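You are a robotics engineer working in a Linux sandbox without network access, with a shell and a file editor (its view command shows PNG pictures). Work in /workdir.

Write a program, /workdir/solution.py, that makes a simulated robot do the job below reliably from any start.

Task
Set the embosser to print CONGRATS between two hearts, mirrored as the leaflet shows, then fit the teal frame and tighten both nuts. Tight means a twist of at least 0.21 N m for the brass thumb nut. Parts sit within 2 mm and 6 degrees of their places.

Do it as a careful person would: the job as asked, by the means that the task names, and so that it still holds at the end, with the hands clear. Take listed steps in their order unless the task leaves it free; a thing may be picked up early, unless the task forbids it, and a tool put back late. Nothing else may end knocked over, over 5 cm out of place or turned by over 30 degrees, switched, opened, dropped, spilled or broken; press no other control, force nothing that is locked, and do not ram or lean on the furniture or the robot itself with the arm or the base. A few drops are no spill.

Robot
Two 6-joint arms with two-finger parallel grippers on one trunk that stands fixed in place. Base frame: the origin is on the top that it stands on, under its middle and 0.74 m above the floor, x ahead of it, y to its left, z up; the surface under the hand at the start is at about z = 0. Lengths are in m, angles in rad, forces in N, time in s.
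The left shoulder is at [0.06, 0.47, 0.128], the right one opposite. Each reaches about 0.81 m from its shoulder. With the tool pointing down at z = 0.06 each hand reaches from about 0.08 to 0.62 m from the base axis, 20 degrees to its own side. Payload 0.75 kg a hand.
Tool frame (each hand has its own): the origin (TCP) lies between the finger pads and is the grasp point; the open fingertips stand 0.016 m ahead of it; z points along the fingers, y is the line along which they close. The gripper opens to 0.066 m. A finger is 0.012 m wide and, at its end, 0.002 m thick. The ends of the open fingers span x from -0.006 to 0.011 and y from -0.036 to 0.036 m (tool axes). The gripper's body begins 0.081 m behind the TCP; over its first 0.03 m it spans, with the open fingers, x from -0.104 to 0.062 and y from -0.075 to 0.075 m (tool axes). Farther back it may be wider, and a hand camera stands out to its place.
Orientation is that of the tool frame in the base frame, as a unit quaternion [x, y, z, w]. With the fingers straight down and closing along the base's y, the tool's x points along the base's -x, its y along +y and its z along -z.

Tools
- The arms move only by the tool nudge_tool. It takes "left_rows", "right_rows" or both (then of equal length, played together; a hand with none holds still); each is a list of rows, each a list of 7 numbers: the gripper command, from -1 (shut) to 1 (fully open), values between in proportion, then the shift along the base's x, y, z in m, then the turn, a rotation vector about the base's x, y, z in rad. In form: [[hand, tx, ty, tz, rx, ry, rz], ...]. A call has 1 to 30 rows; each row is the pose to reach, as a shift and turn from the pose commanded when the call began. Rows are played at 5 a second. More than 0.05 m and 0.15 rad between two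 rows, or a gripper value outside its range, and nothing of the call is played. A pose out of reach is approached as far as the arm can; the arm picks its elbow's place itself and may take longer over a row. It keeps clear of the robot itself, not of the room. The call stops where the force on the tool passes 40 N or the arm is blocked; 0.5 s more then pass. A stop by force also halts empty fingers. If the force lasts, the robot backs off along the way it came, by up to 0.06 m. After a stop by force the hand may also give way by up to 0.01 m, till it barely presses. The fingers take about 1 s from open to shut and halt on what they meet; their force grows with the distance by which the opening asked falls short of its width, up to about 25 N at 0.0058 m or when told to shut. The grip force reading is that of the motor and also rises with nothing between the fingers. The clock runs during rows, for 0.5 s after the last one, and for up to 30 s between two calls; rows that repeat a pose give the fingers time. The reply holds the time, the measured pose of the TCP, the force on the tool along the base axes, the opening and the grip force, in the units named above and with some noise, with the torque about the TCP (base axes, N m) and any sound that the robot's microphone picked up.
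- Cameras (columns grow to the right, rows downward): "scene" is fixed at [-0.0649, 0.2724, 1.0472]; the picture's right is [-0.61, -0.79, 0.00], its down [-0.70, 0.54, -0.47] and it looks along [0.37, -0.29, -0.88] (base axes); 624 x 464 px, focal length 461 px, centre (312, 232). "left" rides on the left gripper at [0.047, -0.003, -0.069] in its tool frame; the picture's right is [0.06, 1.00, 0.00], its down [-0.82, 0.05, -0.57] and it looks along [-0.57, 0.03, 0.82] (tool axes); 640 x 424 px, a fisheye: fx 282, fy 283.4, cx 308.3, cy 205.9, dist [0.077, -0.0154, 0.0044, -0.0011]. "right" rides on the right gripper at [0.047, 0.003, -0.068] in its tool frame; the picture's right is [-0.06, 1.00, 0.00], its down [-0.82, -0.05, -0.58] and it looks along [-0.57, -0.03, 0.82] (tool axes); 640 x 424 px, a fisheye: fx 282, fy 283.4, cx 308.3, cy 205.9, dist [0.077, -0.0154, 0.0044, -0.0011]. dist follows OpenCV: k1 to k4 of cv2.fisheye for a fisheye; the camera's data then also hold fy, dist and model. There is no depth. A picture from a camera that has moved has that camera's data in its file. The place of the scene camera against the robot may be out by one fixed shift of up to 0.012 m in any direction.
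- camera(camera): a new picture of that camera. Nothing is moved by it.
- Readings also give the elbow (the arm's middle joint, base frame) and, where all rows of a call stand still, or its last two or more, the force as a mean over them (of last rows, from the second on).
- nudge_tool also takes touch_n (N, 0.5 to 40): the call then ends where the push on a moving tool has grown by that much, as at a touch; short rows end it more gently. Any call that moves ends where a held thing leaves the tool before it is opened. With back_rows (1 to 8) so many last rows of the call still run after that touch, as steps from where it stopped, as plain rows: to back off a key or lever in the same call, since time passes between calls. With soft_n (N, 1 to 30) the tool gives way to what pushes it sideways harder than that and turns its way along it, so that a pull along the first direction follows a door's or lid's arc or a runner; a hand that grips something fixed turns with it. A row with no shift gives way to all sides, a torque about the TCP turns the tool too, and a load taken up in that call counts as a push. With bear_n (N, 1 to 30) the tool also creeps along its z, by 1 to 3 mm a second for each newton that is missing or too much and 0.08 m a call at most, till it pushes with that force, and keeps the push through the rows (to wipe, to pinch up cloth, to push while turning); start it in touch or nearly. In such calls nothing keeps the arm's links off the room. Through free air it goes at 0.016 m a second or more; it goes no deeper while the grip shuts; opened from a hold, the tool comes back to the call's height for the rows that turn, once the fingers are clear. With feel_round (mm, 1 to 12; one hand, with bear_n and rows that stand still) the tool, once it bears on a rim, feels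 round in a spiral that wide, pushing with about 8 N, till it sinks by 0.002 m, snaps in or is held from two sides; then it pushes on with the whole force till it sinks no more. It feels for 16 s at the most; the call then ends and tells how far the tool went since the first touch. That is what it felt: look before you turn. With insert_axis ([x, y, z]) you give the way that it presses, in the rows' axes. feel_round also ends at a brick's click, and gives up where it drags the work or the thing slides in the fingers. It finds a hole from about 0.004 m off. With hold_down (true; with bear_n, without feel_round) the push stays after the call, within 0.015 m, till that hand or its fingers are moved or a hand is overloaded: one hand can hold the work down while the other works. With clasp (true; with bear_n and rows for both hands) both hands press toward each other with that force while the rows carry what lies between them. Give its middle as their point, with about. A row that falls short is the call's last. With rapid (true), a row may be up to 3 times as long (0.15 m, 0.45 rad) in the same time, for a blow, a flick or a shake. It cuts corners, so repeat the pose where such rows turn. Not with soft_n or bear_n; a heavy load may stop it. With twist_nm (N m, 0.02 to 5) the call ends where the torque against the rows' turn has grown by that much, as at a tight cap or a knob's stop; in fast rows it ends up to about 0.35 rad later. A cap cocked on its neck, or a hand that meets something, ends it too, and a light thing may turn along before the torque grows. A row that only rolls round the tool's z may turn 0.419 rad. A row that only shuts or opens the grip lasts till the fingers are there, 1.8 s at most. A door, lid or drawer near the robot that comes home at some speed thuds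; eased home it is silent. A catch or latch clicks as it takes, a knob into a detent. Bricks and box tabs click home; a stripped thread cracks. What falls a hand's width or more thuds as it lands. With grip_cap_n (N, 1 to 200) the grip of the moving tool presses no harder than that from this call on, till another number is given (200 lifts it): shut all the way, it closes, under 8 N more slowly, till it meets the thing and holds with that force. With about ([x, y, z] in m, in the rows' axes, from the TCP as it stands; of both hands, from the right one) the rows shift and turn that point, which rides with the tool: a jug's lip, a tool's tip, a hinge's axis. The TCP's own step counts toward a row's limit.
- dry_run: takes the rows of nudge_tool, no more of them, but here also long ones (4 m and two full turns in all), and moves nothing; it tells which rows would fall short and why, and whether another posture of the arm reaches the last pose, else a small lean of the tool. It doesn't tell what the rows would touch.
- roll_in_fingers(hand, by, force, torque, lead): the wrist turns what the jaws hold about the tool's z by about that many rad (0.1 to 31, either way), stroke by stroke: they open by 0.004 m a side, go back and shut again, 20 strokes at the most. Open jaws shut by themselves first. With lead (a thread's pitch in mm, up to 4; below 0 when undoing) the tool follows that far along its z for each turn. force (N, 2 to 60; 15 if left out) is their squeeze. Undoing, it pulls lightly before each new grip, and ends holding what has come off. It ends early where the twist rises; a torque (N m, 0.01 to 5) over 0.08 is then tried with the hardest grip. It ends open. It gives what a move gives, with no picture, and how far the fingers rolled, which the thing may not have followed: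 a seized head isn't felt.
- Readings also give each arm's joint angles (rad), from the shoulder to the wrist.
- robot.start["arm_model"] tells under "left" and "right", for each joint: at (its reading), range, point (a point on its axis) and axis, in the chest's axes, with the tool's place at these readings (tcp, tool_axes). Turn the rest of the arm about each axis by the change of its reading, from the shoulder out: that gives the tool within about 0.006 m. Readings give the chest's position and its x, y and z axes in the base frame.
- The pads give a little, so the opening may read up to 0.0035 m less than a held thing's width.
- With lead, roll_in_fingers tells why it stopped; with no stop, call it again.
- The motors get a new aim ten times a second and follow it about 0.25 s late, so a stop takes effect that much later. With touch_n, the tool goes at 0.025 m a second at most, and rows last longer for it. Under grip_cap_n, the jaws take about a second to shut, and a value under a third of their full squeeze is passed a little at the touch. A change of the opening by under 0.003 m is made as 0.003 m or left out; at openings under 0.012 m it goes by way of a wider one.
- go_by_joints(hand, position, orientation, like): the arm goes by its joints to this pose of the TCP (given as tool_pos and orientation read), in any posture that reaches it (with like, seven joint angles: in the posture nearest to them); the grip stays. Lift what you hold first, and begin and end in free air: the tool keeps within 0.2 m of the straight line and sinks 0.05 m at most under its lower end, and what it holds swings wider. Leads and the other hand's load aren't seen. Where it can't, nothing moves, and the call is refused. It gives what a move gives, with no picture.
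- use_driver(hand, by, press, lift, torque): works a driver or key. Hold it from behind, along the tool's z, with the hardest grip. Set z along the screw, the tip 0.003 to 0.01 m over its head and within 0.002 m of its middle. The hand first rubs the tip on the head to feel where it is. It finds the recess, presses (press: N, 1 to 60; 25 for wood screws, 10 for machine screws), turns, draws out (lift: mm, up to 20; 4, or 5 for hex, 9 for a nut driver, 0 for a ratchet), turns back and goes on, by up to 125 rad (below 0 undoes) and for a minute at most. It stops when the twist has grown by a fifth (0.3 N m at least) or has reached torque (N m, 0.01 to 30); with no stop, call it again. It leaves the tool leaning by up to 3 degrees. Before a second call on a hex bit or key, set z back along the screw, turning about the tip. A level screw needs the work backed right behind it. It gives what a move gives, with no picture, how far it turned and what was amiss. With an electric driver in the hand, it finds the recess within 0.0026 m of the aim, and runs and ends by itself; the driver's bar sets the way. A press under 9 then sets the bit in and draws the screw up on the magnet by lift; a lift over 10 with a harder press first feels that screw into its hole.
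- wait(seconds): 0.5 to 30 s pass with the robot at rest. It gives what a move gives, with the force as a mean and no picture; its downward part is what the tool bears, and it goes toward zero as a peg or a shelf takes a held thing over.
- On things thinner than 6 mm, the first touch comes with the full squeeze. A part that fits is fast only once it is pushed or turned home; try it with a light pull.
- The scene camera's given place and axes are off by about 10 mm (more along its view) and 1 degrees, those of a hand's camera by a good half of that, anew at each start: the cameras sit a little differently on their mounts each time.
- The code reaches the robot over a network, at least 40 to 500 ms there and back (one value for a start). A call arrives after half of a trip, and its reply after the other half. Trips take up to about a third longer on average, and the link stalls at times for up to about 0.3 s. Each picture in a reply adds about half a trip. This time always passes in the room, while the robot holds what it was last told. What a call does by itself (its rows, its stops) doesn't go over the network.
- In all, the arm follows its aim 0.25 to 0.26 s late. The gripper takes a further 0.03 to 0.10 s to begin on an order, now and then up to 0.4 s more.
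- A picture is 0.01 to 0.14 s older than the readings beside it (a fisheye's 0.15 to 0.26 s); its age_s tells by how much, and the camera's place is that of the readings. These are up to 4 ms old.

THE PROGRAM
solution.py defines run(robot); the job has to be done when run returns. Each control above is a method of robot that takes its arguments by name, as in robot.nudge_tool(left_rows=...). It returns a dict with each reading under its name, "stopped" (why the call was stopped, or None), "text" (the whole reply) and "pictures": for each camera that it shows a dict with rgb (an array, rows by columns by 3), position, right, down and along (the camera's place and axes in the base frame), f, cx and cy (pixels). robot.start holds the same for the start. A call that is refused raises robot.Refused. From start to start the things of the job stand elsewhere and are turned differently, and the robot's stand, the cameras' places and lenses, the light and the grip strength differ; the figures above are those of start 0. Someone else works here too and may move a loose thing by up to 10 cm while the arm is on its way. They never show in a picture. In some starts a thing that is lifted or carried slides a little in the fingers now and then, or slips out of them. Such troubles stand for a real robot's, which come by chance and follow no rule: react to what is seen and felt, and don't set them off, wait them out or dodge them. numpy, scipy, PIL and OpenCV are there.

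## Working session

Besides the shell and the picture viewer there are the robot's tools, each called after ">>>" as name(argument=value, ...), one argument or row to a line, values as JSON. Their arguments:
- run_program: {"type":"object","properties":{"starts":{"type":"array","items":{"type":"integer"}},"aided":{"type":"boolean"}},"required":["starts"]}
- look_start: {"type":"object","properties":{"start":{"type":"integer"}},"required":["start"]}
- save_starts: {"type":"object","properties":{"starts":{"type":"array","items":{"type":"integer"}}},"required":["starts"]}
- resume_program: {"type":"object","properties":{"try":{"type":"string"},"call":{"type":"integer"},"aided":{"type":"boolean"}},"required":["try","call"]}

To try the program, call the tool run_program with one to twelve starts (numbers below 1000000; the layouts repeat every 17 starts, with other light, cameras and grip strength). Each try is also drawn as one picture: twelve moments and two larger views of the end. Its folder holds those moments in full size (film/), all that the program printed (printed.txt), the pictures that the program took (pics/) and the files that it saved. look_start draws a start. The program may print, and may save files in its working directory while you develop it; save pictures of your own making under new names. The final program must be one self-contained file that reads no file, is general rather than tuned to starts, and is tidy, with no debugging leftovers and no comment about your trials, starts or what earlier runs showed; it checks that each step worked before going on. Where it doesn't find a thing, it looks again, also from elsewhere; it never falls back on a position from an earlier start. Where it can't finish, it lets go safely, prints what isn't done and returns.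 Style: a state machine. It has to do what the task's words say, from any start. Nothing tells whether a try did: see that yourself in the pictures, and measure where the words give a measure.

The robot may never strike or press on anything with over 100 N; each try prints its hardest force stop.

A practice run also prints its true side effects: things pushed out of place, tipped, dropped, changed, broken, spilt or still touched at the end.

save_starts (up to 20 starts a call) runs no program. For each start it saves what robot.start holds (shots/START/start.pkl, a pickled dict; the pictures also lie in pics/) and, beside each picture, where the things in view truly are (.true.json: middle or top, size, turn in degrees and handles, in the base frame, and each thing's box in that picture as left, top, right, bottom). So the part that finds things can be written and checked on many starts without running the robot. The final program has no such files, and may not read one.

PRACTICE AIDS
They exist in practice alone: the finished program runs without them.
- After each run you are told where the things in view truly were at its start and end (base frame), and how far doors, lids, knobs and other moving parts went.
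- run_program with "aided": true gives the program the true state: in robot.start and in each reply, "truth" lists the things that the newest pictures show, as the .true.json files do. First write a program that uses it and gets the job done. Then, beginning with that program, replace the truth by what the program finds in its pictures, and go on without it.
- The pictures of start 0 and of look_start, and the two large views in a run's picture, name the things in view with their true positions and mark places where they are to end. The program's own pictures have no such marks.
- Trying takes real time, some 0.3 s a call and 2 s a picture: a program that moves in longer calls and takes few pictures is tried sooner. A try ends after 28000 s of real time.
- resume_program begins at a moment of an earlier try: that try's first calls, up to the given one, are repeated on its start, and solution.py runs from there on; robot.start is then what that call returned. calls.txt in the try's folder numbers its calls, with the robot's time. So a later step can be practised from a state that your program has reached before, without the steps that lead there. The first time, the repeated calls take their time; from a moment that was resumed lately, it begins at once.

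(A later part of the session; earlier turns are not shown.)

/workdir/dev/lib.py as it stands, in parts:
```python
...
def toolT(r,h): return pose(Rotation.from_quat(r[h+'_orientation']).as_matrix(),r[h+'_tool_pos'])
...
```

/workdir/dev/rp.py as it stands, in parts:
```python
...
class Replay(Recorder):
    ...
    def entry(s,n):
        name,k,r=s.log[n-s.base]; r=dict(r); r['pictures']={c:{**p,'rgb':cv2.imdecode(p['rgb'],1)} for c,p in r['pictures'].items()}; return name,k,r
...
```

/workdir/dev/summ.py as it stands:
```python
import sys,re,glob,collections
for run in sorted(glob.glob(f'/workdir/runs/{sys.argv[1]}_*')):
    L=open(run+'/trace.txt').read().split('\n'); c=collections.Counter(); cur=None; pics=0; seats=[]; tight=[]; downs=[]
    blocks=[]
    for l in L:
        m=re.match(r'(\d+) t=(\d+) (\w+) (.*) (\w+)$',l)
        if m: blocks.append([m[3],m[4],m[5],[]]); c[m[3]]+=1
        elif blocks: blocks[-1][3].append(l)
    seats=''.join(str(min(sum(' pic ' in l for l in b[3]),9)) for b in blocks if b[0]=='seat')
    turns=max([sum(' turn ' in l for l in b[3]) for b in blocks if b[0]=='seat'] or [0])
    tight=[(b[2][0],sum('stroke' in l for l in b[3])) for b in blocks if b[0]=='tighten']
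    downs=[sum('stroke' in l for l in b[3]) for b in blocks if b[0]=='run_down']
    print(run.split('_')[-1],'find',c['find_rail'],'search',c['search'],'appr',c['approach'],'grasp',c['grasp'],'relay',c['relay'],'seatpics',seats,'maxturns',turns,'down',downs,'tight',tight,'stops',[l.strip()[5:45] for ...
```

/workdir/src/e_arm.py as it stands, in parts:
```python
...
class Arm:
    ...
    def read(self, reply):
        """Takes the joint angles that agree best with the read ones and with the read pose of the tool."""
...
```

>>> run_program(
  starts=[136,137,139,140,141,144,146,147,148,151,155,159],
)

```text
start 136: the program ran to its end; ended at 1575 s after 663 calls; force stops 0; side effects: none; picture: runs/043_start136/film.png
truly, at the start (base frame, m): embosser rail middle [0.312, -0.127, 0.021], turned -89.0 degrees; heart tile middle [0.224, -0.059, 0.013], turned 88.0 degrees; letter c tile middle [0.252, 0.169, 0.013], turned -141.0 degrees; letter o tile middle [0.213, -0.189, 0.013], turned -85.0 degrees; letter n tile middle [0.226, 0.067, 0.013], turned 113.0 degrees; letter g tile middle [0.25, 0.225, 0.013], turned -159.0 degrees; letter r tile middle [0.17, -0.336, 0.013], turned -38.0 degrees; letter a tile middle [0.094, -0.205, 0.013], turned -20.0 degrees; letter t tile middle [0.166, -0.389, 0.013], turned -26.0 degrees; letter s tile middle [0.145, -0.136, 0.013], turned -135.0 degrees; heart tile middle [0.103, 0.011, 0.013], turned -133.0 degrees; clamp frame middle [0.4, -0.142, 0.005], turned -88.0 degrees; brass thumb nut middle [0.292, 0.106, 0.009], turned -1.0 degrees; brass thumb nut middle [0.277, -0.343, 0.009], turned -9.0 degrees; paper crimper leaflet middle [0.539, 0.475, 0.133], turned -90.0 degrees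; hand wheel middle [0.403, 0.475, 0.014], turned 90.0 degrees
truly, at the end (base frame, m): embosser rail middle [0.31, -0.127, 0.021], turned -90.0 degrees; heart tile middle [0.31, -0.221, 0.027], turned -90.0 degrees; letter c tile middle [0.31, -0.2, 0.027], turned -90.0 degrees; letter o tile middle [0.31, -0.179, 0.027], turned -90.0 degrees; letter n tile middle [0.31, -0.158, 0.027], turned 90.0 degrees; letter g tile middle [0.31, -0.137, 0.027], turned -90.0 degrees; letter r tile middle [0.309, -0.116, 0.027], turned -90.0 degrees; letter a tile middle [0.309, -0.095, 0.027], turned -90.0 degrees; letter t tile middle [0.31, -0.074, 0.027], turned -90.0 degrees; letter s tile middle [0.31, -0.053, 0.027], turned 90.0 degrees; heart tile middle [0.309, -0.032, 0.027], turned -90.0 degrees; clamp frame middle [0.31, -0.126, 0.025], turned -90.0 degrees; brass thumb nut middle [0.309, 0.016, 0.039], turned -64.0 degrees; brass thumb nut middle [0.31, -0.27, 0.039], turned 163.0 degrees; hand wheel middle [0.403, 0.475, 0.014], turned 90.0 degrees; drive roller middle [0.379, 0.296, 0.068], turned -90.0 degrees
truly, parts that move: pink fudge box inner wall turns from 90 (shut) to 0 (open) degrees: -0 at the start, -0 to -0 on the way, -0 at the end
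the right nut holds a twist of 0.28 N m
the left nut holds a twist of 0.28 N m
the job is done
errors [array([ 1.1,  0.1, -0.3, -2.1,  1.3, -2.7]), array([-0.6, -0. , -0.1,  0.7,  3. ,  1.2])] clock 1574.8

start 137: the program ran to its end; ended at 1294 s after 558 calls; force stops 0; side effects: none; picture: runs/043_start137/film.png
truly, at the start (base frame, m): embosser rail middle [0.301, -0.098, 0.021], turned -95.0 degrees; heart tile middle [0.181, 0.106, 0.013], turned 96.0 degrees; letter c tile middle [0.134, -0.292, 0.013], turned 25.0 degrees; letter o tile middle [0.195, -0.187, 0.013], turned -36.0 degrees; letter n tile middle [0.202, -0.02, 0.013], turned -112.0 degrees; letter g tile middle [0.16, 0.061, 0.013], turned -6.0 degrees; letter r tile middle [0.431, -0.469, 0.013], turned 11.0 degrees; letter a tile middle [0.161, -0.139, 0.013], turned -134.0 degrees; letter t tile middle [0.377, -0.477, 0.013], turned 66.0 degrees; letter s tile middle [0.174, -0.093, 0.013], turned -167.0 degrees; heart tile middle [0.27, 0.139, 0.013], turned 31.0 degrees; clamp frame middle [0.387, -0.123, 0.005], turned -88.0 degrees; brass thumb nut middle [0.398, 0.092, 0.009], turned 82.0 degrees; brass thumb nut middle [0.404, -0.379, 0.009], turned -153.0 degrees; letter p tile middle [0.343, -0.35, 0.013], turned -97.0 degrees; spacer sleeve middle [0.379, 0.234, 0.066], turned -90.0 degrees
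truly, at the end (base frame, m): embosser rail middle [0.299, -0.098, 0.021], turned -96.0 degrees; heart tile middle [0.289, -0.192, 0.027], turned -96.0 degrees; letter c tile middle [0.291, -0.171, 0.027], turned -96.0 degrees; letter o tile middle [0.293, -0.15, 0.027], turned -96.0 degrees; letter n tile middle [0.295, -0.13, 0.027], turned 84.0 degrees; letter g tile middle [0.298, -0.108, 0.027], turned -96.0 degrees; letter r tile middle [0.3, -0.088, 0.027], turned -96.0 degrees; letter a tile middle [0.302, -0.067, 0.027], turned -96.0 degrees; letter t tile middle [0.304, -0.046, 0.027], turned -96.0 degrees; letter s tile middle [0.306, -0.025, 0.027], turned 84.0 degrees; heart tile middle [0.308, -0.004, 0.027], turned -96.0 degrees; clamp frame middle [0.299, -0.098, 0.025], turned -96.0 degrees; brass thumb nut middle [0.313, 0.044, 0.039], turned 8.0 degrees; brass thumb nut middle [0.285, -0.24, 0.039], turned 19.0 degrees; bearing plate middle [0.193, 0.475, 0.005], turned -90.0 degrees; drive roller middle [0.379, 0.296, 0.068], turned -90.0 degrees
truly, parts that move: pink fudge box inner wall turns from 90 (shut) to 0 (open) degrees: -0 at the start, -0 to -0 on the way, -0 at the end; pink fudge box left front ear turns from 90 (shut) to 0 (open) degrees: -0 at the start, -0 to -0 on the way, -0 at the end
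the right nut holds a twist of 0.26 N m
the left nut holds a twist of 0.28 N m
the job is done
errors [array([ 0. ,  0.1,  0.1, -1.1, -0.6, -0.9]), array([-1.1, -0.4,  0.4,  3.2, -1.2, -0.4])] clock 1293.6

start 139: the program ran to its end; ended at 1403 s after 647 calls; force stops 0; side effects: none; picture: runs/043_start139/film.png
truly, at the start (base frame, m): embosser rail middle [0.401, -0.125, 0.021], turned -90.0 degrees; heart tile middle [0.32, -0.114, 0.013], turned 168.0 degrees; letter c tile middle [0.381, -0.322, 0.013], turned -175.0 degrees; letter o tile middle [0.306, -0.169, 0.013], turned 26.0 degrees; letter n tile middle [0.377, 0.1, 0.013], turned 95.0 degrees; letter g tile middle [0.345, 0.147, 0.013], turned -51.0 degrees; letter r tile middle [0.298, -0.39, 0.013], turned -135.0 degrees; letter a tile middle [0.196, -0.346, 0.013], turned 24.0 degrees; letter t tile middle [0.555, -0.428, 0.013], turned -40.0 degrees; letter s tile middle [0.195, 0.007, 0.013], turned -178.0 degrees; heart tile middle [0.213, -0.269, 0.013], turned -89.0 degrees; clamp frame middle [0.5, -0.161, 0.005], turned -93.0 degrees; brass thumb nut middle [0.5, 0.039, 0.009], turned 137.0 degrees; brass thumb nut middle [0.613, -0.379, 0.009], turned 78.0 degrees; letter p tile middle [0.443, -0.35, 0.013], turned -97.0 degrees; letter e tile middle [0.288, -0.265, 0.013], turned -86.0 degrees
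truly, at the end (base frame, m): embosser rail middle [0.401, -0.127, 0.021], turned -92.0 degrees; heart tile middle [0.398, -0.221, 0.027], turned -92.0 degrees; letter c tile middle [0.398, -0.2, 0.027], turned -92.0 degrees; letter o tile middle [0.399, -0.179, 0.027], turned -92.0 degrees; letter n tile middle [0.4, -0.159, 0.027], turned -92.0 degrees; letter g tile middle [0.4, -0.138, 0.027], turned -92.0 degrees; letter r tile middle [0.401, -0.116, 0.027], turned -92.0 degrees; letter a tile middle [0.401, -0.096, 0.027], turned -92.0 degrees; letter t tile middle [0.402, -0.075, 0.027], turned -92.0 degrees; letter s tile middle [0.403, -0.054, 0.027], turned 89.0 degrees; heart tile middle [0.404, -0.033, 0.027], turned -91.0 degrees; clamp frame middle [0.401, -0.126, 0.025], turned -92.0 degrees; brass thumb nut middle [0.405, 0.016, 0.039], turned 41.0 degrees; brass thumb nut middle [0.396, -0.27, 0.039], turned -171.0 degrees; brass bush middle [0.417, 0.296, 0.027], turned -90.0 degrees; letter p tile middle [0.443, -0.35, 0.013], turned -97.0 degrees
truly, parts that move: pink fudge box inner wall turns from 90 (shut) to 0 (open) degrees: -0 at the start, -0 to -0 on the way, -0 at the end; pink fudge box wall top turns from 90 (shut) to 0 (open) degrees: -0 at the start, -0 to -0 on the way, -0 at the end; pink fudge box left front ear turns from 90 (shut) to 0 (open) degrees: -0 at the start, -0 to -0 on the way, -0 at the end
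the right nut holds a twist of 0.28 N m
the left nut holds a twist of 0.28 N m
the job is done
errors [array([ 1.7,  0. , -0.1, -3.9, -1.4, -2.9]), array([ 0.4,  0.3, -0.8, -1.3,  0.6, -1.9])] clock 1403.4

start 140: the program ran to its end; ended at 1547 s after 647 calls; force stops 0; side effects: none; picture: runs/043_start140/film.png
truly, at the start (base frame, m): embosser rail middle [0.306, -0.111, 0.021], turned -90.0 degrees; heart tile middle [0.17, -0.013, 0.013], turned -70.0 degrees; letter c tile middle [0.346, -0.506, 0.013], turned -105.0 degrees; letter o tile middle [0.116, -0.335, 0.013], turned 176.0 degrees; letter n tile middle [0.225, -0.216, 0.013], turned -37.0 degrees; letter g tile middle [0.425, 0.165, 0.013], turned 170.0 degrees; letter r tile middle [0.13, -0.266, 0.013], turned -7.0 degrees; letter a tile middle [0.215, -0.166, 0.013], turned 62.0 degrees; letter t tile middle [0.231, -0.328, 0.013], turned 167.0 degrees; letter s tile middle [0.169, -0.069, 0.013], turned -146.0 degrees; heart tile middle [0.306, 0.117, 0.013], turned -130.0 degrees; clamp frame middle [0.393, -0.145, 0.005], turned -90.0 degrees; brass thumb nut middle [0.376, 0.089, 0.009], turned 16.0 degrees; brass thumb nut middle [0.284, -0.369, 0.009], turned 85.0 degrees; paper crimper leaflet middle [0.539, 0.475, 0.133], turned -90.0 degrees; hand wheel middle [0.403, 0.475, 0.014], turned 90.0 degrees
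truly, at the end (base frame, m): embosser rail middle [0.305, -0.112, 0.021], turned -91.0 degrees; heart tile middle [0.303, -0.206, 0.027], turned -91.0 degrees; letter c tile middle [0.303, -0.185, 0.027], turned -91.0 degrees; letter o tile middle [0.304, -0.164, 0.027], turned 89.0 degrees; letter n tile middle [0.304, -0.143, 0.027], turned -91.0 degrees; letter g tile middle [0.304, -0.122, 0.027], turned -91.0 degrees; letter r tile middle [0.305, -0.101, 0.027], turned -91.0 degrees; letter a tile middle [0.305, -0.08, 0.027], turned -91.0 degrees; letter t tile middle [0.305, -0.059, 0.027], turned -91.0 degrees; letter s tile middle [0.306, -0.038, 0.027], turned 89.0 degrees; heart tile middle [0.306, -0.017, 0.027], turned -91.0 degrees; clamp frame middle [0.304, -0.111, 0.025], turned -91.0 degrees; brass thumb nut middle [0.307, 0.031, 0.039], turned -47.0 degrees; brass thumb nut middle [0.303, -0.255, 0.039], turned -102.0 degrees; hand wheel middle [0.403, 0.475, 0.014], turned 90.0 degrees; drive roller middle [0.379, 0.296, 0.068], turned -90.0 degrees
truly, parts that move: pink fudge box inner wall turns from 90 (shut) to 0 (open) degrees: -0 at the start, -0 to -0 on the way, -0 at the end
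the right nut holds a twist of 0.24 N m
the left nut holds a twist of 0.28 N m
the job is done
errors [array([ 0.4,  0.1, -0.3, -1. ,  0.1, -1.6]), array([-1.7, -0.6,  0.5,  3.6,  1. , -1.2])] clock 1546.6

start 141: the program ran to its end; ended at 1273 s after 552 calls; force stops 0; side effects: none; picture: runs/043_start141/film.png
truly, at the start (base frame, m): embosser rail middle [0.344, -0.213, 0.021], turned 92.0 degrees; heart tile middle [0.138, -0.164, 0.013], turned -142.0 degrees; letter c tile middle [0.303, -0.426, 0.013], turned 82.0 degrees; letter o tile middle [0.25, -0.557, 0.013], turned -41.0 degrees; letter n tile middle [0.253, -0.168, 0.013], turned -50.0 degrees; letter g tile middle [0.226, 0.041, 0.013], turned -110.0 degrees; letter r tile middle [0.198, -0.265, 0.013], turned -140.0 degrees; letter a tile middle [0.277, -0.09, 0.013], turned 146.0 degrees; letter t tile middle [0.319, -0.503, 0.013], turned -87.0 degrees; letter s tile middle [0.153, -0.106, 0.013], turned 108.0 degrees; heart tile middle [0.34, -0.002, 0.013], turned 93.0 degrees; clamp frame middle [0.455, -0.178, 0.005], turned -91.0 degrees; brass thumb nut middle [0.491, 0.113, 0.009], turned -20.0 degrees; brass thumb nut middle [0.467, -0.392, 0.009], turned 103.0 degrees; letter p tile middle [0.393, -0.4, 0.013], turned -97.0 degrees; spacer sleeve middle [0.429, 0.184, 0.066], turned -90.0 degrees
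truly, at the end (base frame, m): embosser rail middle [0.341, -0.214, 0.021], turned 92.0 degrees; heart tile middle [0.337, -0.119, 0.027], turned -88.0 degrees; letter c tile middle [0.343, -0.287, 0.027], turned -88.0 degrees; letter o tile middle [0.342, -0.266, 0.027], turned -88.0 degrees; letter n tile middle [0.341, -0.245, 0.027], turned -88.0 degrees; letter g tile middle [0.341, -0.224, 0.027], turned -88.0 degrees; letter r tile middle [0.34, -0.203, 0.027], turned -88.0 degrees; letter a tile middle [0.34, -0.182, 0.027], turned -88.0 degrees; letter t tile middle [0.339, -0.161, 0.027], turned -88.0 degrees; letter s tile middle [0.338, -0.14, 0.027], turned 92.0 degrees; heart tile middle [0.344, -0.308, 0.027], turned -88.0 degrees; clamp frame middle [0.341, -0.213, 0.025], turned -88.0 degrees; brass thumb nut middle [0.336, -0.071, 0.039], turned -142.0 degrees; brass thumb nut middle [0.346, -0.356, 0.039], turned -52.0 degrees; letter p tile middle [0.393, -0.4, 0.013], turned -97.0 degrees; hand wheel middle [0.453, 0.425, 0.014], turned 90.0 degrees
truly, parts that move: pink fudge box inner wall turns from 90 (shut) to 0 (open) degrees: -0 at the start, -0 to -0 on the way, -0 at the end; pink fudge box wall top turns from 90 (shut) to 0 (open) degrees: -0 at the start, -0 to -0 on the way, -0 at the end
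the right nut holds a twist of 0.28 N m
the left nut holds a twist of 0.28 N m
the job is done
errors [array([ 0.9,  0.2, -0.1, -2.7, -0.3,  3.5]), array([-0.5,  0.3, -1.1,  1.7,  1.1,  1.5])] clock 1273.0

start 144: the program ran to its end; ended at 1253 s after 588 calls; force stops 0; side effects: none; picture: runs/043_start144/film.png
truly, at the start (base frame, m): embosser rail middle [0.307, -0.14, 0.021], turned -88.0 degrees; heart tile middle [0.085, -0.124, 0.013], turned -25.0 degrees; letter c tile middle [0.204, -0.154, 0.013], turned 103.0 degrees; letter o tile middle [0.07, -0.281, 0.013], turned -179.0 degrees; letter n tile middle [0.128, -0.136, 0.013], turned 175.0 degrees; letter g tile middle [0.164, 0.099, 0.013], turned 20.0 degrees; letter r tile middle [0.238, -0.262, 0.013], turned -174.0 degrees; letter a tile middle [0.211, -0.112, 0.013], turned 109.0 degrees; letter t tile middle [0.23, -0.445, 0.013], turned 157.0 degrees; letter s tile middle [0.252, 0.063, 0.013], turned 31.0 degrees; heart tile middle [0.145, -0.081, 0.013], turned 58.0 degrees; clamp frame middle [0.394, -0.143, 0.005], turned -92.0 degrees; brass thumb nut middle [0.323, 0.095, 0.009], turned 88.0 degrees; brass thumb nut middle [0.415, -0.404, 0.009], turned 68.0 degrees; paper crimper leaflet middle [0.539, 0.475, 0.133], turned -90.0 degrees; hand wheel middle [0.403, 0.475, 0.014], turned 90.0 degrees
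truly, at the end (base frame, m): embosser rail middle [0.306, -0.14, 0.021], turned -88.0 degrees; heart tile middle [0.303, -0.046, 0.027], turned -88.0 degrees; letter c tile middle [0.308, -0.214, 0.027], turned -88.0 degrees; letter o tile middle [0.308, -0.193, 0.027], turned 92.0 degrees; letter n tile middle [0.307, -0.172, 0.027], turned 92.0 degrees; letter g tile middle [0.306, -0.15, 0.027], turned -88.0 degrees; letter r tile middle [0.306, -0.13, 0.027], turned -88.0 degrees; letter a tile middle [0.305, -0.109, 0.027], turned -88.0 degrees; letter t tile middle [0.304, -0.088, 0.027], turned -88.0 degrees; letter s tile middle [0.303, -0.067, 0.027], turned 92.0 degrees; heart tile middle [0.309, -0.234, 0.027], turned -88.0 degrees; clamp frame middle [0.306, -0.139, 0.025], turned -88.0 degrees; brass thumb nut middle [0.301, 0.003, 0.039], turned 20.0 degrees; brass thumb nut middle [0.311, -0.283, 0.039], turned -119.0 degrees; hand wheel middle [0.403, 0.475, 0.014], turned 90.0 degrees; drive roller middle [0.379, 0.296, 0.068], turned -90.0 degrees
truly, parts that move: pink fudge box inner wall turns from 90 (shut) to 0 (open) degrees: -0 at the start, -0 to -0 on the way, -0 at the end
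the right nut holds a twist of 0.28 N m
the left nut holds a twist of 0.28 N m
the job is done
errors [array([-0.5,  0. , -0.7,  1. ,  1.8,  1.3]), array([ 1.2,  1. , -0.8, -4.3,  1. ,  1.3])] clock 1252.6

start 146: the program ran to its end; ended at 1417 s after 681 calls; force stops 0; side effects: none; picture: runs/043_start146/film.png
truly, at the start (base frame, m): embosser rail middle [0.358, -0.175, 0.021], turned -87.0 degrees; heart tile middle [0.273, 0.137, 0.013], turned 170.0 degrees; letter c tile middle [0.457, -0.507, 0.013], turned -123.0 degrees; letter o tile middle [0.229, -0.245, 0.013], turned 102.0 degrees; letter n tile middle [0.318, 0.024, 0.013], turned -21.0 degrees; letter g tile middle [0.336, 0.115, 0.013], turned -31.0 degrees; letter r tile middle [0.16, -0.139, 0.013], turned 152.0 degrees; letter a tile middle [0.226, -0.149, 0.013], turned 46.0 degrees; letter t tile middle [0.162, -0.331, 0.013], turned 124.0 degrees; letter s tile middle [0.26, -0.095, 0.013], turned 48.0 degrees; heart tile middle [0.251, -0.504, 0.013], turned -5.0 degrees; clamp frame middle [0.449, -0.186, 0.005], turned -90.0 degrees; brass thumb nut middle [0.403, 0.051, 0.009], turned -123.0 degrees; brass thumb nut middle [0.356, -0.466, 0.009], turned 92.0 degrees; brass bush middle [0.367, 0.184, 0.027], turned -90.0 degrees; spacer sleeve middle [0.429, 0.184, 0.066], turned -90.0 degrees
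truly, at the end (base frame, m): embosser rail middle [0.349, -0.165, 0.021], turned -84.0 degrees; heart tile middle [0.339, -0.072, 0.027], turned -84.0 degrees; letter c tile middle [0.357, -0.239, 0.027], turned -84.0 degrees; letter o tile middle [0.355, -0.218, 0.027], turned 96.0 degrees; letter n tile middle [0.352, -0.197, 0.027], turned -84.0 degrees; letter g tile middle [0.35, -0.176, 0.027], turned -83.0 degrees; letter r tile middle [0.348, -0.155, 0.027], turned -84.0 degrees; letter a tile middle [0.345, -0.134, 0.027], turned -84.0 degrees; letter t tile middle [0.343, -0.113, 0.027], turned -84.0 degrees; letter s tile middle [0.341, -0.093, 0.027], turned -84.0 degrees; heart tile middle [0.36, -0.26, 0.027], turned -84.0 degrees; clamp frame middle [0.349, -0.164, 0.025], turned -84.0 degrees; brass thumb nut middle [0.333, -0.023, 0.039], turned 163.0 degrees; brass thumb nut middle [0.365, -0.307, 0.039], turned -84.0 degrees; letter p tile middle [0.393, -0.4, 0.013], turned -97.0 degrees; letter e tile middle [0.238, -0.315, 0.013], turned -86.0 degrees
truly, parts that move: pink fudge box inner wall turns from 90 (shut) to 0 (open) degrees: -0 at the start, -0 to -0 on the way, -0 at the end; pink fudge box left front ear turns from 90 (shut) to 0 (open) degrees: -0 at the start, -0 to -0 on the way, -0 at the end
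the right nut holds a twist of 0.28 N m
the left nut holds a twist of 0.28 N m
the job is done
errors [array([-1.1, -0.1, -0.4,  3.7, -1.2, -0.5]), array([ 1.1, -0.1,  0.2, -4.4, -1.2,  1.6])] clock 1417.0

start 147: the program ran to its end; ended at 1461 s after 621 calls; force stops 0; side effects: none; picture: runs/043_start147/film.png
truly, at the start (base frame, m): embosser rail middle [0.365, -0.081, 0.021], turned 94.0 degrees; heart tile middle [0.134, -0.093, 0.013], turned -25.0 degrees; letter c tile middle [0.219, -0.224, 0.013], turned -35.0 degrees; letter o tile middle [0.296, -0.106, 0.013], turned 154.0 degrees; letter n tile middle [0.327, 0.129, 0.013], turned 178.0 degrees; letter g tile middle [0.276, -0.209, 0.013], turned -57.0 degrees; letter r tile middle [0.221, -0.344, 0.013], turned -157.0 degrees; letter a tile middle [0.268, -0.409, 0.013], turned -19.0 degrees; letter t tile middle [0.388, -0.355, 0.013], turned 136.0 degrees; letter s tile middle [0.256, -0.019, 0.013], turned -146.0 degrees; heart tile middle [0.196, -0.109, 0.013], turned 37.0 degrees; clamp frame middle [0.477, -0.122, 0.005], turned -96.0 degrees; brass thumb nut middle [0.585, 0.172, 0.009], turned -168.0 degrees; brass thumb nut middle [0.503, -0.414, 0.009], turned 92.0 degrees; spacer sleeve middle [0.479, 0.234, 0.066], turned -90.0 degrees; brass bush middle [0.417, 0.234, 0.027], turned -90.0 degrees
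truly, at the end (base frame, m): embosser rail middle [0.36, -0.079, 0.021], turned 95.0 degrees; heart tile middle [0.351, 0.016, 0.027], turned -85.0 degrees; letter c tile middle [0.366, -0.152, 0.027], turned -85.0 degrees; letter o tile middle [0.364, -0.131, 0.027], turned 95.0 degrees; letter n tile middle [0.362, -0.111, 0.027], turned 95.0 degrees; letter g tile middle [0.361, -0.089, 0.027], turned -85.0 degrees; letter r tile middle [0.359, -0.068, 0.027], turned -86.0 degrees; letter a tile middle [0.357, -0.048, 0.027], turned -85.0 degrees; letter t tile middle [0.355, -0.027, 0.027], turned -85.0 degrees; letter s tile middle [0.353, -0.006, 0.027], turned 95.0 degrees; heart tile middle [0.368, -0.173, 0.027], turned -85.0 degrees; clamp frame middle [0.359, -0.078, 0.025], turned -85.0 degrees; brass thumb nut middle [0.347, 0.064, 0.039], turned 73.0 degrees; brass thumb nut middle [0.372, -0.221, 0.039], turned -89.0 degrees; bearing plate middle [0.293, 0.475, 0.005], turned -90.0 degrees; steel thumb nut middle [0.333, 0.335, 0.009], turned 90.0 degrees
truly, parts that move: pink fudge box inner wall turns from 90 (shut) to 0 (open) degrees: -0 at the start, -0 to -0 on the way, -0 at the end; pink fudge box wall top turns from 90 (shut) to 0 (open) degrees: -0 at the start, -0 to -0 on the way, -0 at the end
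the right nut holds a twist of 0.28 N m
the left nut holds a twist of 0.28 N m
the job is done
errors [array([ 2. , -0.2,  0.1, -4.2, -2. ,  0.5]), array([ 0.5,  0.4, -0.7, -2.3,  0.4,  2.3])] clock 1461.0

start 148: the program ran to its end; ended at 1364 s after 588 calls; force stops 0; side effects: none; picture: runs/043_start148/film.png
truly, at the start (base frame, m): embosser rail middle [0.364, -0.134, 0.021], turned -88.0 degrees; heart tile middle [0.26, -0.012, 0.013], turned 3.0 degrees; letter c tile middle [0.175, -0.258, 0.013], turned 53.0 degrees; letter o tile middle [0.555, -0.422, 0.013], turned 34.0 degrees; letter n tile middle [0.374, 0.08, 0.013], turned 173.0 degrees; letter g tile middle [0.189, -0.122, 0.013], turned 48.0 degrees; letter r tile middle [0.266, -0.43, 0.013], turned 4.0 degrees; letter a tile middle [0.269, -0.334, 0.013], turned -88.0 degrees; letter t tile middle [0.501, -0.475, 0.013], turned -98.0 degrees; letter s tile middle [0.271, 0.053, 0.013], turned -75.0 degrees; heart tile middle [0.134, -0.084, 0.013], turned 167.0 degrees; clamp frame middle [0.443, -0.145, 0.005], turned -90.0 degrees; brass thumb nut middle [0.441, 0.108, 0.009], turned 105.0 degrees; brass thumb nut middle [0.336, -0.405, 0.009], turned -100.0 degrees; hand wheel middle [0.453, 0.475, 0.014], turned 90.0 degrees; paper crimper leaflet middle [0.589, 0.475, 0.133], turned -90.0 degrees
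truly, at the end (base frame, m): embosser rail middle [0.364, -0.134, 0.021], turned -89.0 degrees; heart tile middle [0.366, -0.228, 0.027], turned -89.0 degrees; letter c tile middle [0.365, -0.208, 0.027], turned -89.0 degrees; letter o tile middle [0.365, -0.186, 0.027], turned 91.0 degrees; letter n tile middle [0.364, -0.166, 0.027], turned 91.0 degrees; letter g tile middle [0.364, -0.145, 0.027], turned -89.0 degrees; letter r tile middle [0.364, -0.124, 0.027], turned -89.0 degrees; letter a tile middle [0.363, -0.102, 0.027], turned -89.0 degrees; letter t tile middle [0.363, -0.082, 0.027], turned -89.0 degrees; letter s tile middle [0.363, -0.061, 0.027], turned -89.0 degrees; heart tile middle [0.362, -0.04, 0.027], turned -89.0 degrees; clamp frame middle [0.364, -0.134, 0.025], turned -89.0 degrees; brass thumb nut middle [0.362, 0.009, 0.039], turned 42.0 degrees; brass thumb nut middle [0.367, -0.277, 0.039], turned 76.0 degrees; letter p tile middle [0.393, -0.35, 0.013], turned -97.0 degrees; drive roller middle [0.429, 0.296, 0.068], turned -90.0 degrees
truly, parts that move: pink fudge box inner wall turns from 90 (shut) to 0 (open) degrees: -0 at the start, -0 to -0 on the way, -0 at the end; pink fudge box wall top turns from 90 (shut) to 0 (open) degrees: -0 at the start, -0 to -0 on the way, -0 at the end; pink fudge box left front ear turns from 90 (shut) to 0 (open) degrees: -0 at the start, -0 to -0 on the way, -0 at the end
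the right nut holds a twist of 0.28 N m
the left nut holds a twist of 0.28 N m
the job is done
errors [array([-0.6,  0.3, -0.6,  0.4,  1.7, -5.3]), array([ 1.2, -0.2,  0. , -2.6, -1.5,  1.9])] clock 1363.7

start 151: the program ran to its end; ended at 1546 s after 698 calls; force stops 0; side effects: none; picture: runs/043_start151/film.png
truly, at the start (base frame, m): embosser rail middle [0.301, -0.256, 0.021], turned -85.0 degrees; heart tile middle [0.258, 0.138, 0.013], turned -81.0 degrees; letter c tile middle [0.256, 0.019, 0.013], turned 59.0 degrees; letter o tile middle [0.191, -0.317, 0.013], turned 135.0 degrees; letter n tile middle [0.106, -0.188, 0.013], turned -40.0 degrees; letter g tile middle [0.082, -0.312, 0.013], turned 160.0 degrees; letter r tile middle [0.188, -0.221, 0.013], turned 6.0 degrees; letter a tile middle [0.316, -0.526, 0.013], turned 85.0 degrees; letter t tile middle [0.252, -0.526, 0.013], turned -31.0 degrees; letter s tile middle [0.159, -0.159, 0.013], turned 10.0 degrees; heart tile middle [0.208, -0.074, 0.013], turned 141.0 degrees; clamp frame middle [0.399, -0.279, 0.005], turned -90.0 degrees; brass thumb nut middle [0.346, 0.039, 0.009], turned 71.0 degrees; brass thumb nut middle [0.469, -0.502, 0.009], turned -147.0 degrees; idle roller middle [0.379, 0.554, 0.061], turned -90.0 degrees; spacer sleeve middle [0.379, 0.616, 0.066], turned -90.0 degrees
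truly, at the end (base frame, m): embosser rail middle [0.299, -0.256, 0.021], turned -85.0 degrees; heart tile middle [0.292, -0.162, 0.027], turned -85.0 degrees; letter c tile middle [0.305, -0.329, 0.027], turned -85.0 degrees; letter o tile middle [0.304, -0.308, 0.027], turned -85.0 degrees; letter n tile middle [0.302, -0.287, 0.027], turned -85.0 degrees; letter g tile middle [0.3, -0.266, 0.027], turned -85.0 degrees; letter r tile middle [0.299, -0.246, 0.027], turned -85.0 degrees; letter a tile middle [0.297, -0.225, 0.027], turned -85.0 degrees; letter t tile middle [0.295, -0.204, 0.027], turned -85.0 degrees; letter s tile middle [0.293, -0.183, 0.027], turned -85.0 degrees; heart tile middle [0.307, -0.35, 0.027], turned -85.0 degrees; clamp frame middle [0.299, -0.256, 0.025], turned -85.0 degrees; brass thumb nut middle [0.288, -0.114, 0.039], turned 41.0 degrees; brass thumb nut middle [0.311, -0.399, 0.039], turned 34.0 degrees; idle roller middle [0.379, 0.554, 0.061], turned -90.0 degrees; brass bush middle [0.317, 0.554, 0.027], turned -90.0 degrees
the right nut holds a twist of 0.28 N m
the left nut holds a twist of 0.28 N m
the job is done
errors [array([ 1.8,  0. ,  0. , -3.7, -0.9,  1.9]), array([-2.1, -0.7,  0.3,  4.3,  1.9,  5.1])] clock 1545.9

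start 155: the program ran to its end; ended at 1560 s after 666 calls; force stops 0; side effects: none; picture: runs/043_start155/film.png
truly, at the start (base frame, m): embosser rail middle [0.401, -0.161, 0.021], turned -99.0 degrees; heart tile middle [0.242, 0.044, 0.013], turned 11.0 degrees; letter c tile middle [0.239, -0.204, 0.013], turned 9.0 degrees; letter o tile middle [0.504, -0.404, 0.013], turned -119.0 degrees; letter n tile middle [0.56, 0.083, 0.013], turned -43.0 degrees; letter g tile middle [0.217, -0.058, 0.013], turned 122.0 degrees; letter r tile middle [0.414, -0.444, 0.013], turned -101.0 degrees; letter a tile middle [0.306, -0.225, 0.013], turned -9.0 degrees; letter t tile middle [0.38, -0.38, 0.013], turned -116.0 degrees; letter s tile middle [0.463, 0.087, 0.013], turned 12.0 degrees; heart tile middle [0.331, -0.462, 0.013], turned 114.0 degrees; clamp frame middle [0.493, -0.195, 0.005], turned -90.0 degrees; brass thumb nut middle [0.505, 0.053, 0.009], turned -86.0 degrees; brass thumb nut middle [0.516, -0.475, 0.009], turned 28.0 degrees; idle roller middle [0.479, 0.604, 0.061], turned -90.0 degrees; hand wheel middle [0.503, 0.425, 0.014], turned 90.0 degrees
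truly, at the end (base frame, m): embosser rail middle [0.398, -0.161, 0.021], turned -99.0 degrees; heart tile middle [0.412, -0.068, 0.027], turned -99.0 degrees; letter c tile middle [0.386, -0.233, 0.027], turned -99.0 degrees; letter o tile middle [0.389, -0.213, 0.027], turned -99.0 degrees; letter n tile middle [0.393, -0.192, 0.027], turned 81.0 degrees; letter g tile middle [0.396, -0.171, 0.027], turned -99.0 degrees; letter r tile middle [0.4, -0.151, 0.027], turned -99.0 degrees; letter a tile middle [0.403, -0.129, 0.027], turned -99.0 degrees; letter t tile middle [0.406, -0.109, 0.027], turned -99.0 degrees; letter s tile middle [0.409, -0.088, 0.027], turned -98.0 degrees; heart tile middle [0.383, -0.254, 0.027], turned -99.0 degrees; clamp frame middle [0.398, -0.16, 0.025], turned -99.0 degrees; brass thumb nut middle [0.42, -0.019, 0.039], turned 153.0 degrees; brass thumb nut middle [0.375, -0.302, 0.039], turned -166.0 degrees; bearing plate middle [0.293, 0.425, 0.005], turned -90.0 degrees; steel thumb nut middle [0.333, 0.565, 0.009], turned 90.0 degrees
truly, parts that move: pink fudge box inner wall turns from 90 (shut) to 0 (open) degrees: -0 at the start, -0 to -0 on the way, -0 at the end
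the right nut holds a twist of 0.28 N m
GRASP: the fingers did not close on the part for the left nut
RECOVER: the left arm fell short
RECOVER: the left arm fell short
the left nut holds a twist of 0.28 N m
the job is done
errors [array([ 0.4,  0.2, -0.7,  2.1, -2.3, -0.6]), array([-1.4, -0.4,  0.3,  0.3,  1.5, -1.6])] clock 1560.2

start 159: the program ran to its end; ended at 1375 s after 648 calls; force stops 0; side effects: none; picture: runs/043_start159/film.png
truly, at the start (base frame, m): embosser rail middle [0.411, -0.162, 0.021], turned -91.0 degrees; heart tile middle [0.176, 0.048, 0.013], turned 179.0 degrees; letter c tile middle [0.236, -0.315, 0.013], turned -162.0 degrees; letter o tile middle [0.5, -0.471, 0.013], turned 80.0 degrees; letter n tile middle [0.25, -0.123, 0.013], turned 101.0 degrees; letter g tile middle [0.335, 0.041, 0.013], turned 54.0 degrees; letter r tile middle [0.34, -0.142, 0.013], turned -88.0 degrees; letter a tile middle [0.289, -0.221, 0.013], turned -175.0 degrees; letter t tile middle [0.615, -0.417, 0.013], turned -29.0 degrees; letter s tile middle [0.157, -0.17, 0.013], turned 103.0 degrees; heart tile middle [0.297, -0.098, 0.013], turned -21.0 degrees; clamp frame middle [0.49, -0.124, 0.005], turned -88.0 degrees; brass thumb nut middle [0.388, 0.123, 0.009], turned 123.0 degrees; brass thumb nut middle [0.4, -0.49, 0.009], turned 60.0 degrees; letter p tile middle [0.443, -0.35, 0.013], turned -97.0 degrees; letter e tile middle [0.288, -0.265, 0.013], turned -86.0 degrees
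truly, at the end (base frame, m): embosser rail middle [0.408, -0.162, 0.021], turned -91.0 degrees; heart tile middle [0.41, -0.068, 0.027], turned -91.0 degrees; letter c tile middle [0.407, -0.236, 0.027], turned -91.0 degrees; letter o tile middle [0.407, -0.215, 0.027], turned 89.0 degrees; letter n tile middle [0.407, -0.194, 0.027], turned 89.0 degrees; letter g tile middle [0.408, -0.173, 0.027], turned -91.0 degrees; letter r tile middle [0.408, -0.152, 0.027], turned -91.0 degrees; letter a tile middle [0.408, -0.131, 0.027], turned -91.0 degrees; letter t tile middle [0.409, -0.11, 0.027], turned -91.0 degrees; letter s tile middle [0.41, -0.089, 0.027], turned 89.0 degrees; heart tile middle [0.406, -0.257, 0.027], turned -91.0 degrees; clamp frame middle [0.408, -0.162, 0.025], turned -91.0 degrees; brass thumb nut middle [0.411, -0.019, 0.039], turned 87.0 degrees; brass thumb nut middle [0.406, -0.305, 0.039], turned -127.0 degrees; steel thumb nut middle [0.333, 0.335, 0.009], turned 90.0 degrees; letter p tile middle [0.443, -0.35, 0.013], turned -97.0 degrees
truly, parts that move: pink fudge box inner wall turns from 90 (shut) to 0 (open) degrees: -0 at the start, -0 to -0 on the way, -0 at the end; pink fudge box wall top turns from 90 (shut) to 0 (open) degrees: -0 at the start, -0 to -0 on the way, -0 at the end; pink fudge box left front ear turns from 90 (shut) to 0 (open) degrees: -0 at the start, -0 to -0 on the way, -0 at the end
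the right nut holds a twist of 0.28 N m
the left nut holds a twist of 0.28 N m
the job is done
errors [array([-1.5, -0.3, -0.1,  3.3, -0.2, -1.4]), array([ 0.9, -0.3,  0.1, -1.8, -2. , -1.5])] clock 1374.6
```

```bash
cd /workdir; python3 dev/summ.py 043; grep -n -B12 -A22 "STOP the fingers did not" runs/043_start155/trace.txt | cut -c1-170
```

```text
start136 find 1 search 2 appr 20 grasp 18 relay 5 seatpics 1111111211222 maxturns 12 down [14, 14] tight [('r', 8), ('l', 9)] stops []
start137 find 1 search 0 appr 13 grasp 13 relay 0 seatpics 1211111211322 maxturns 13 down [14, 15] tight [('r', 10), ('l', 9)] stops []
start139 find 1 search 1 appr 17 grasp 15 relay 2 seatpics 1211122121323 maxturns 15 down [14, 15] tight [('r', 8), ('l', 8)] stops []
start140 find 1 search 0 appr 16 grasp 16 relay 3 seatpics 1111111243222 maxturns 25 down [13, 14] tight [('r', 14), ('l', 9)] stops []
start141 find 1 search 1 appr 14 grasp 13 relay 0 seatpics 1111111111224 maxturns 8 down [14, 15] tight [('r', 8), ('r', 8)] stops []
start144 find 1 search 1 appr 15 grasp 14 relay 1 seatpics 1221111111222 maxturns 14 down [14, 14] tight [('r', 8), ('l', 8)] stops []
start146 find 1 search 1 appr 16 grasp 15 relay 2 seatpics 1111111211326 maxturns 8 down [14, 15] tight [('r', 8), ('l', 8)] stops []
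start147 find 1 search 0 appr 14 grasp 14 relay 1 seatpics 1111212112223 maxturns 12 down [14, 14] tight [('r', 8), ('l', 8)] stops []
start148 find 1 search 0 appr 14 grasp 14 relay 1 seatpics 1111112121223 maxturns 11 down [14, 15] tight [('r', 8), ('l', 8)] stops []
start151 find 1 search 2 appr 17 grasp 15 relay 2 seatpics 1111111111225 maxturns 13 down [33, 16] tight [('r', 8), ('r', 8)] stops []
start155 find 1 search 0 appr 19 grasp 18 relay 4 seatpics 1111111112323 maxturns 9 down [13, 15] tight [('r', 8), ('r', 8)] stops ['the fingers did not close on the part fo', 'the left arm fell short', 'the left arm fell short']
start159 find 1 search 0 appr 14 grasp 14 relay 1 seatpics 1121122111325 maxturns 9 down [13, 16] tight [('r', 8), ('r', 8)] stops []
333-   stroke 408 0.6 0.4 True [ 0.8 -0.1 19.6] h 0.38
334-   pic 414 right rail:58/116 frame:75/91 C:53/60 ♥:55/62 O:66/74 nut:59/68 parts [E]Pn
335-   stroke 414 0.6 0.28 True [ 2.2 -1.2 19.7] h 0.40
336-415 t=982 choose the right nut right
337-   grip left [507.6  64.1   0.4] direct True cost 3.1 open 0.046 q [0.74, 0.9, 0.85, 0.07, 1.17, -0.34] cpu 4.2
338-415 t=982 approach the left nut right
339-   pic 419 left rail:12/14 frame:46/47 parts EP[n]
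340-419 t=998 choose the left nut left
341-   grip left [588.1 114.3   0. ] direct True cost 10.6 open 0.046 q [0.61, 1.05, 0.56, 0.02, 1.29, 2.99] cpu 2.7
342-419 t=998 approach the left nut left
343-   pic 423 left rail:16/20 frame:29/31! parts EP[n]
344-423 t=1014 grasp the left nut left
345:   STOP the fingers did not close on the part for the left nut
346-428 t=1027 recover the left nut left
347-   STOP the left arm fell short
348-429 t=1029 recover the left nut left
349-   STOP the left arm fell short
350-431 t=1033 recover the left nut left
351-   pic 434 left rail:26/30 frame:65/67 parts EP[n]
352-434 t=1036 choose the left nut left
353-   grip left [587.6 113.3   0.1] direct False cost 15.6 open 0.046 q [0.65, 0.88, 0.92, -0.14, 0.93, 0.37] cpu 2.7
354-434 t=1036 approach the left nut left
355-   pic 437 left  parts EP[n]
356-437 t=1048 grasp the left nut left
357-   opening 0.0269
358-443 t=1059 choose the left nut left
359-443 t=1059 relay the left nut left
360-   pic 445 left rail:63/66 frame:103/117 nut:48/61 parts EP held [ 0.6 -0.4  0.4  1.7  4.6  0. ]
361-449 t=1083 choose the left nut left
362-   grip right [334.5  -3.5   0. ] direct True cost 1.8 open 0.046 q [0.96, 0.88, 0.89, 0.14, 1.53, 1.0] cpu 6.9
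363-449 t=1083 approach the left nut left
364-   pic 453 right rail:18/23 frame:43/60 ♥:37/50 parts EP[n]
365-453 t=1105 grasp the left nut right
366-   opening 0.0263
367-457 t=1114 choose the left nut right
```

```bash
cd /workdir && python3 - <<'EOF'
exec(open('/workdir/dev/rp.py').read().split("if __name__")[0])
R=Replay('043_start155')
for n in range(420,438):
    nm,k,r=R.entry(n)
    if nm=='nudge_tool':
        T=toolT(r,'left'); print(n,len(k.get('left_rows',[])),np.array(k['left_rows'][-1])[1:]*1e3,(T[:3,3]*1e3).round(1),'q',np.array(r['left_joint angles']).round(2),'open',r['left_opening'],'F',r['left_wrist_force'], re.findall(r'[^.\n]*out of reach[^\n]*',r['text'])[:1])
print(np.array(R.start['arm_model']['left']['range']).T)
EOF
python3 dev/rp.py 043_start155 1 None 2 -419 423 -434 -437
```

```text
420 2 [0. 0. 0. 0. 0. 0.] [504.   49.3  65.8] q [ 0.7  0.9  0.   0.8  0.1  1.3 -0.3] open 0.0465 F [-7.4, 6.6, 0.1] []
421 30 [  67.4   43.8   20.2 -511.5  559.7 2600.3] [567.8  87.5  84.5] q [0.6 0.9 0.  0.6 0.  1.4 2.3] open 0.0465 F [-14.4, 9.6, -1.5] []
422 13 [  16.5   12.3   -7.4 -195.9  121.4  704.4] [585.3  99.7  62.3] q [0.6 1.  0.  0.6 0.  1.3 3. ] open 0.0465 F [17.9, -11.3, -0.2] []
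424 14 [ -8.7  -1.7 -61.6  59.9  77.4  -9.8] [580.5  99.7  39.5] q [0.6 1.  0.  0.6 0.  1.3 3. ] open 0.0465 F [3.9, -2.2, 18.4] []
425 8 [ 3.1  0.7  1.9 -4.5 -7.1 -4.8] [583.1  98.3  40.5] q [0.6 1.  0.  0.6 0.  1.3 3. ] open 0.0465 F [2.8, -3.0, 17.7] []
426 8 [-2.8  2.5 -9.2 13.6 18.8  8.2] [581.1 100.   39.1] q [0.6 1.  0.  0.6 0.  1.3 3. ] open 0.0465 F [3.5, -2.2, 21.4] []
427 8 [ 1.7 -1.1  0.3 -2.5 -7.  -7.8] [582.2  99.6  39.9] q [0.6 1.  0.  0.6 0.  1.3 3. ] open 0.0465 F [-1.7, 1.5, 20.9] []
428 2 [0. 0. 0. 0. 0. 0.] [582.2  99.6  39.9] q [0.6 1.  0.  0.6 0.  1.3 3. ] open 0.0 F [-2.8, 0.2, 19.9] []
429 2 [0. 0. 0. 0. 0. 0.] [582.3  99.1  44.7] q [0.6 1.  0.  0.6 0.  1.3 3. ] open 0.0456 F [-14.1, 9.5, -1.2] ['left hand out of reach, approached as far as the arm can: row 1 (row 1: the arm is stretched; short by 0.0 m and 0.052 rad)']
430 2 [0. 0. 0. 0. 0. 0.] [582.4  99.1  44.7] q [0.6 1.  0.  0.6 0.  1.3 3. ] open 0.0456 F [-14.8, 9.6, -0.2] []
431 9 [  3.3  -2.3  56.2 -51.2 -71.7   0. ] [582.1  99.6  51.8] q [0.6 0.9 0.  0.8 0.  1.1 3. ] open 0.0456 F [14.8, -10.9, -0.6] []
432 2 [0. 0. 0. 0. 0. 0.] [582.   99.6  51.9] q [0.6 0.9 0.  0.8 0.  1.1 3. ] open 0.0456 F [13.9, -10.1, -1.0] []
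433 9 [ -0.1   0.   57.6 -12.8 -15.8   3.5] [582.   99.7 103.7] q [0.6 0.9 0.  0.6 0.  1.3 3. ] open 0.0456 F [7.1, -4.5, -2.9] []
435 2 [0. 0. 0. 0. 0. 0.] [582.4  99.6 105.4] q [0.6 0.9 0.  0.6 0.  1.3 3. ] open 0.0456 F [2.8, -1.8, -2.9] []
436 30 [   -1.     -3.7   -33.4  1008.5  -602.8 -2501.6] [583.9  98.5  75.6] q [ 0.7  0.9  0.   0.8 -0.1  1.1  0.3] open 0.0456 F [10.6, -8.4, -1.2] []
[[-3.1 -1.8  0.   0.  -3.1 -1.8 -3.1]
 [ 3.1  1.2  0.   3.1  3.1  2.2  3.1]]
```

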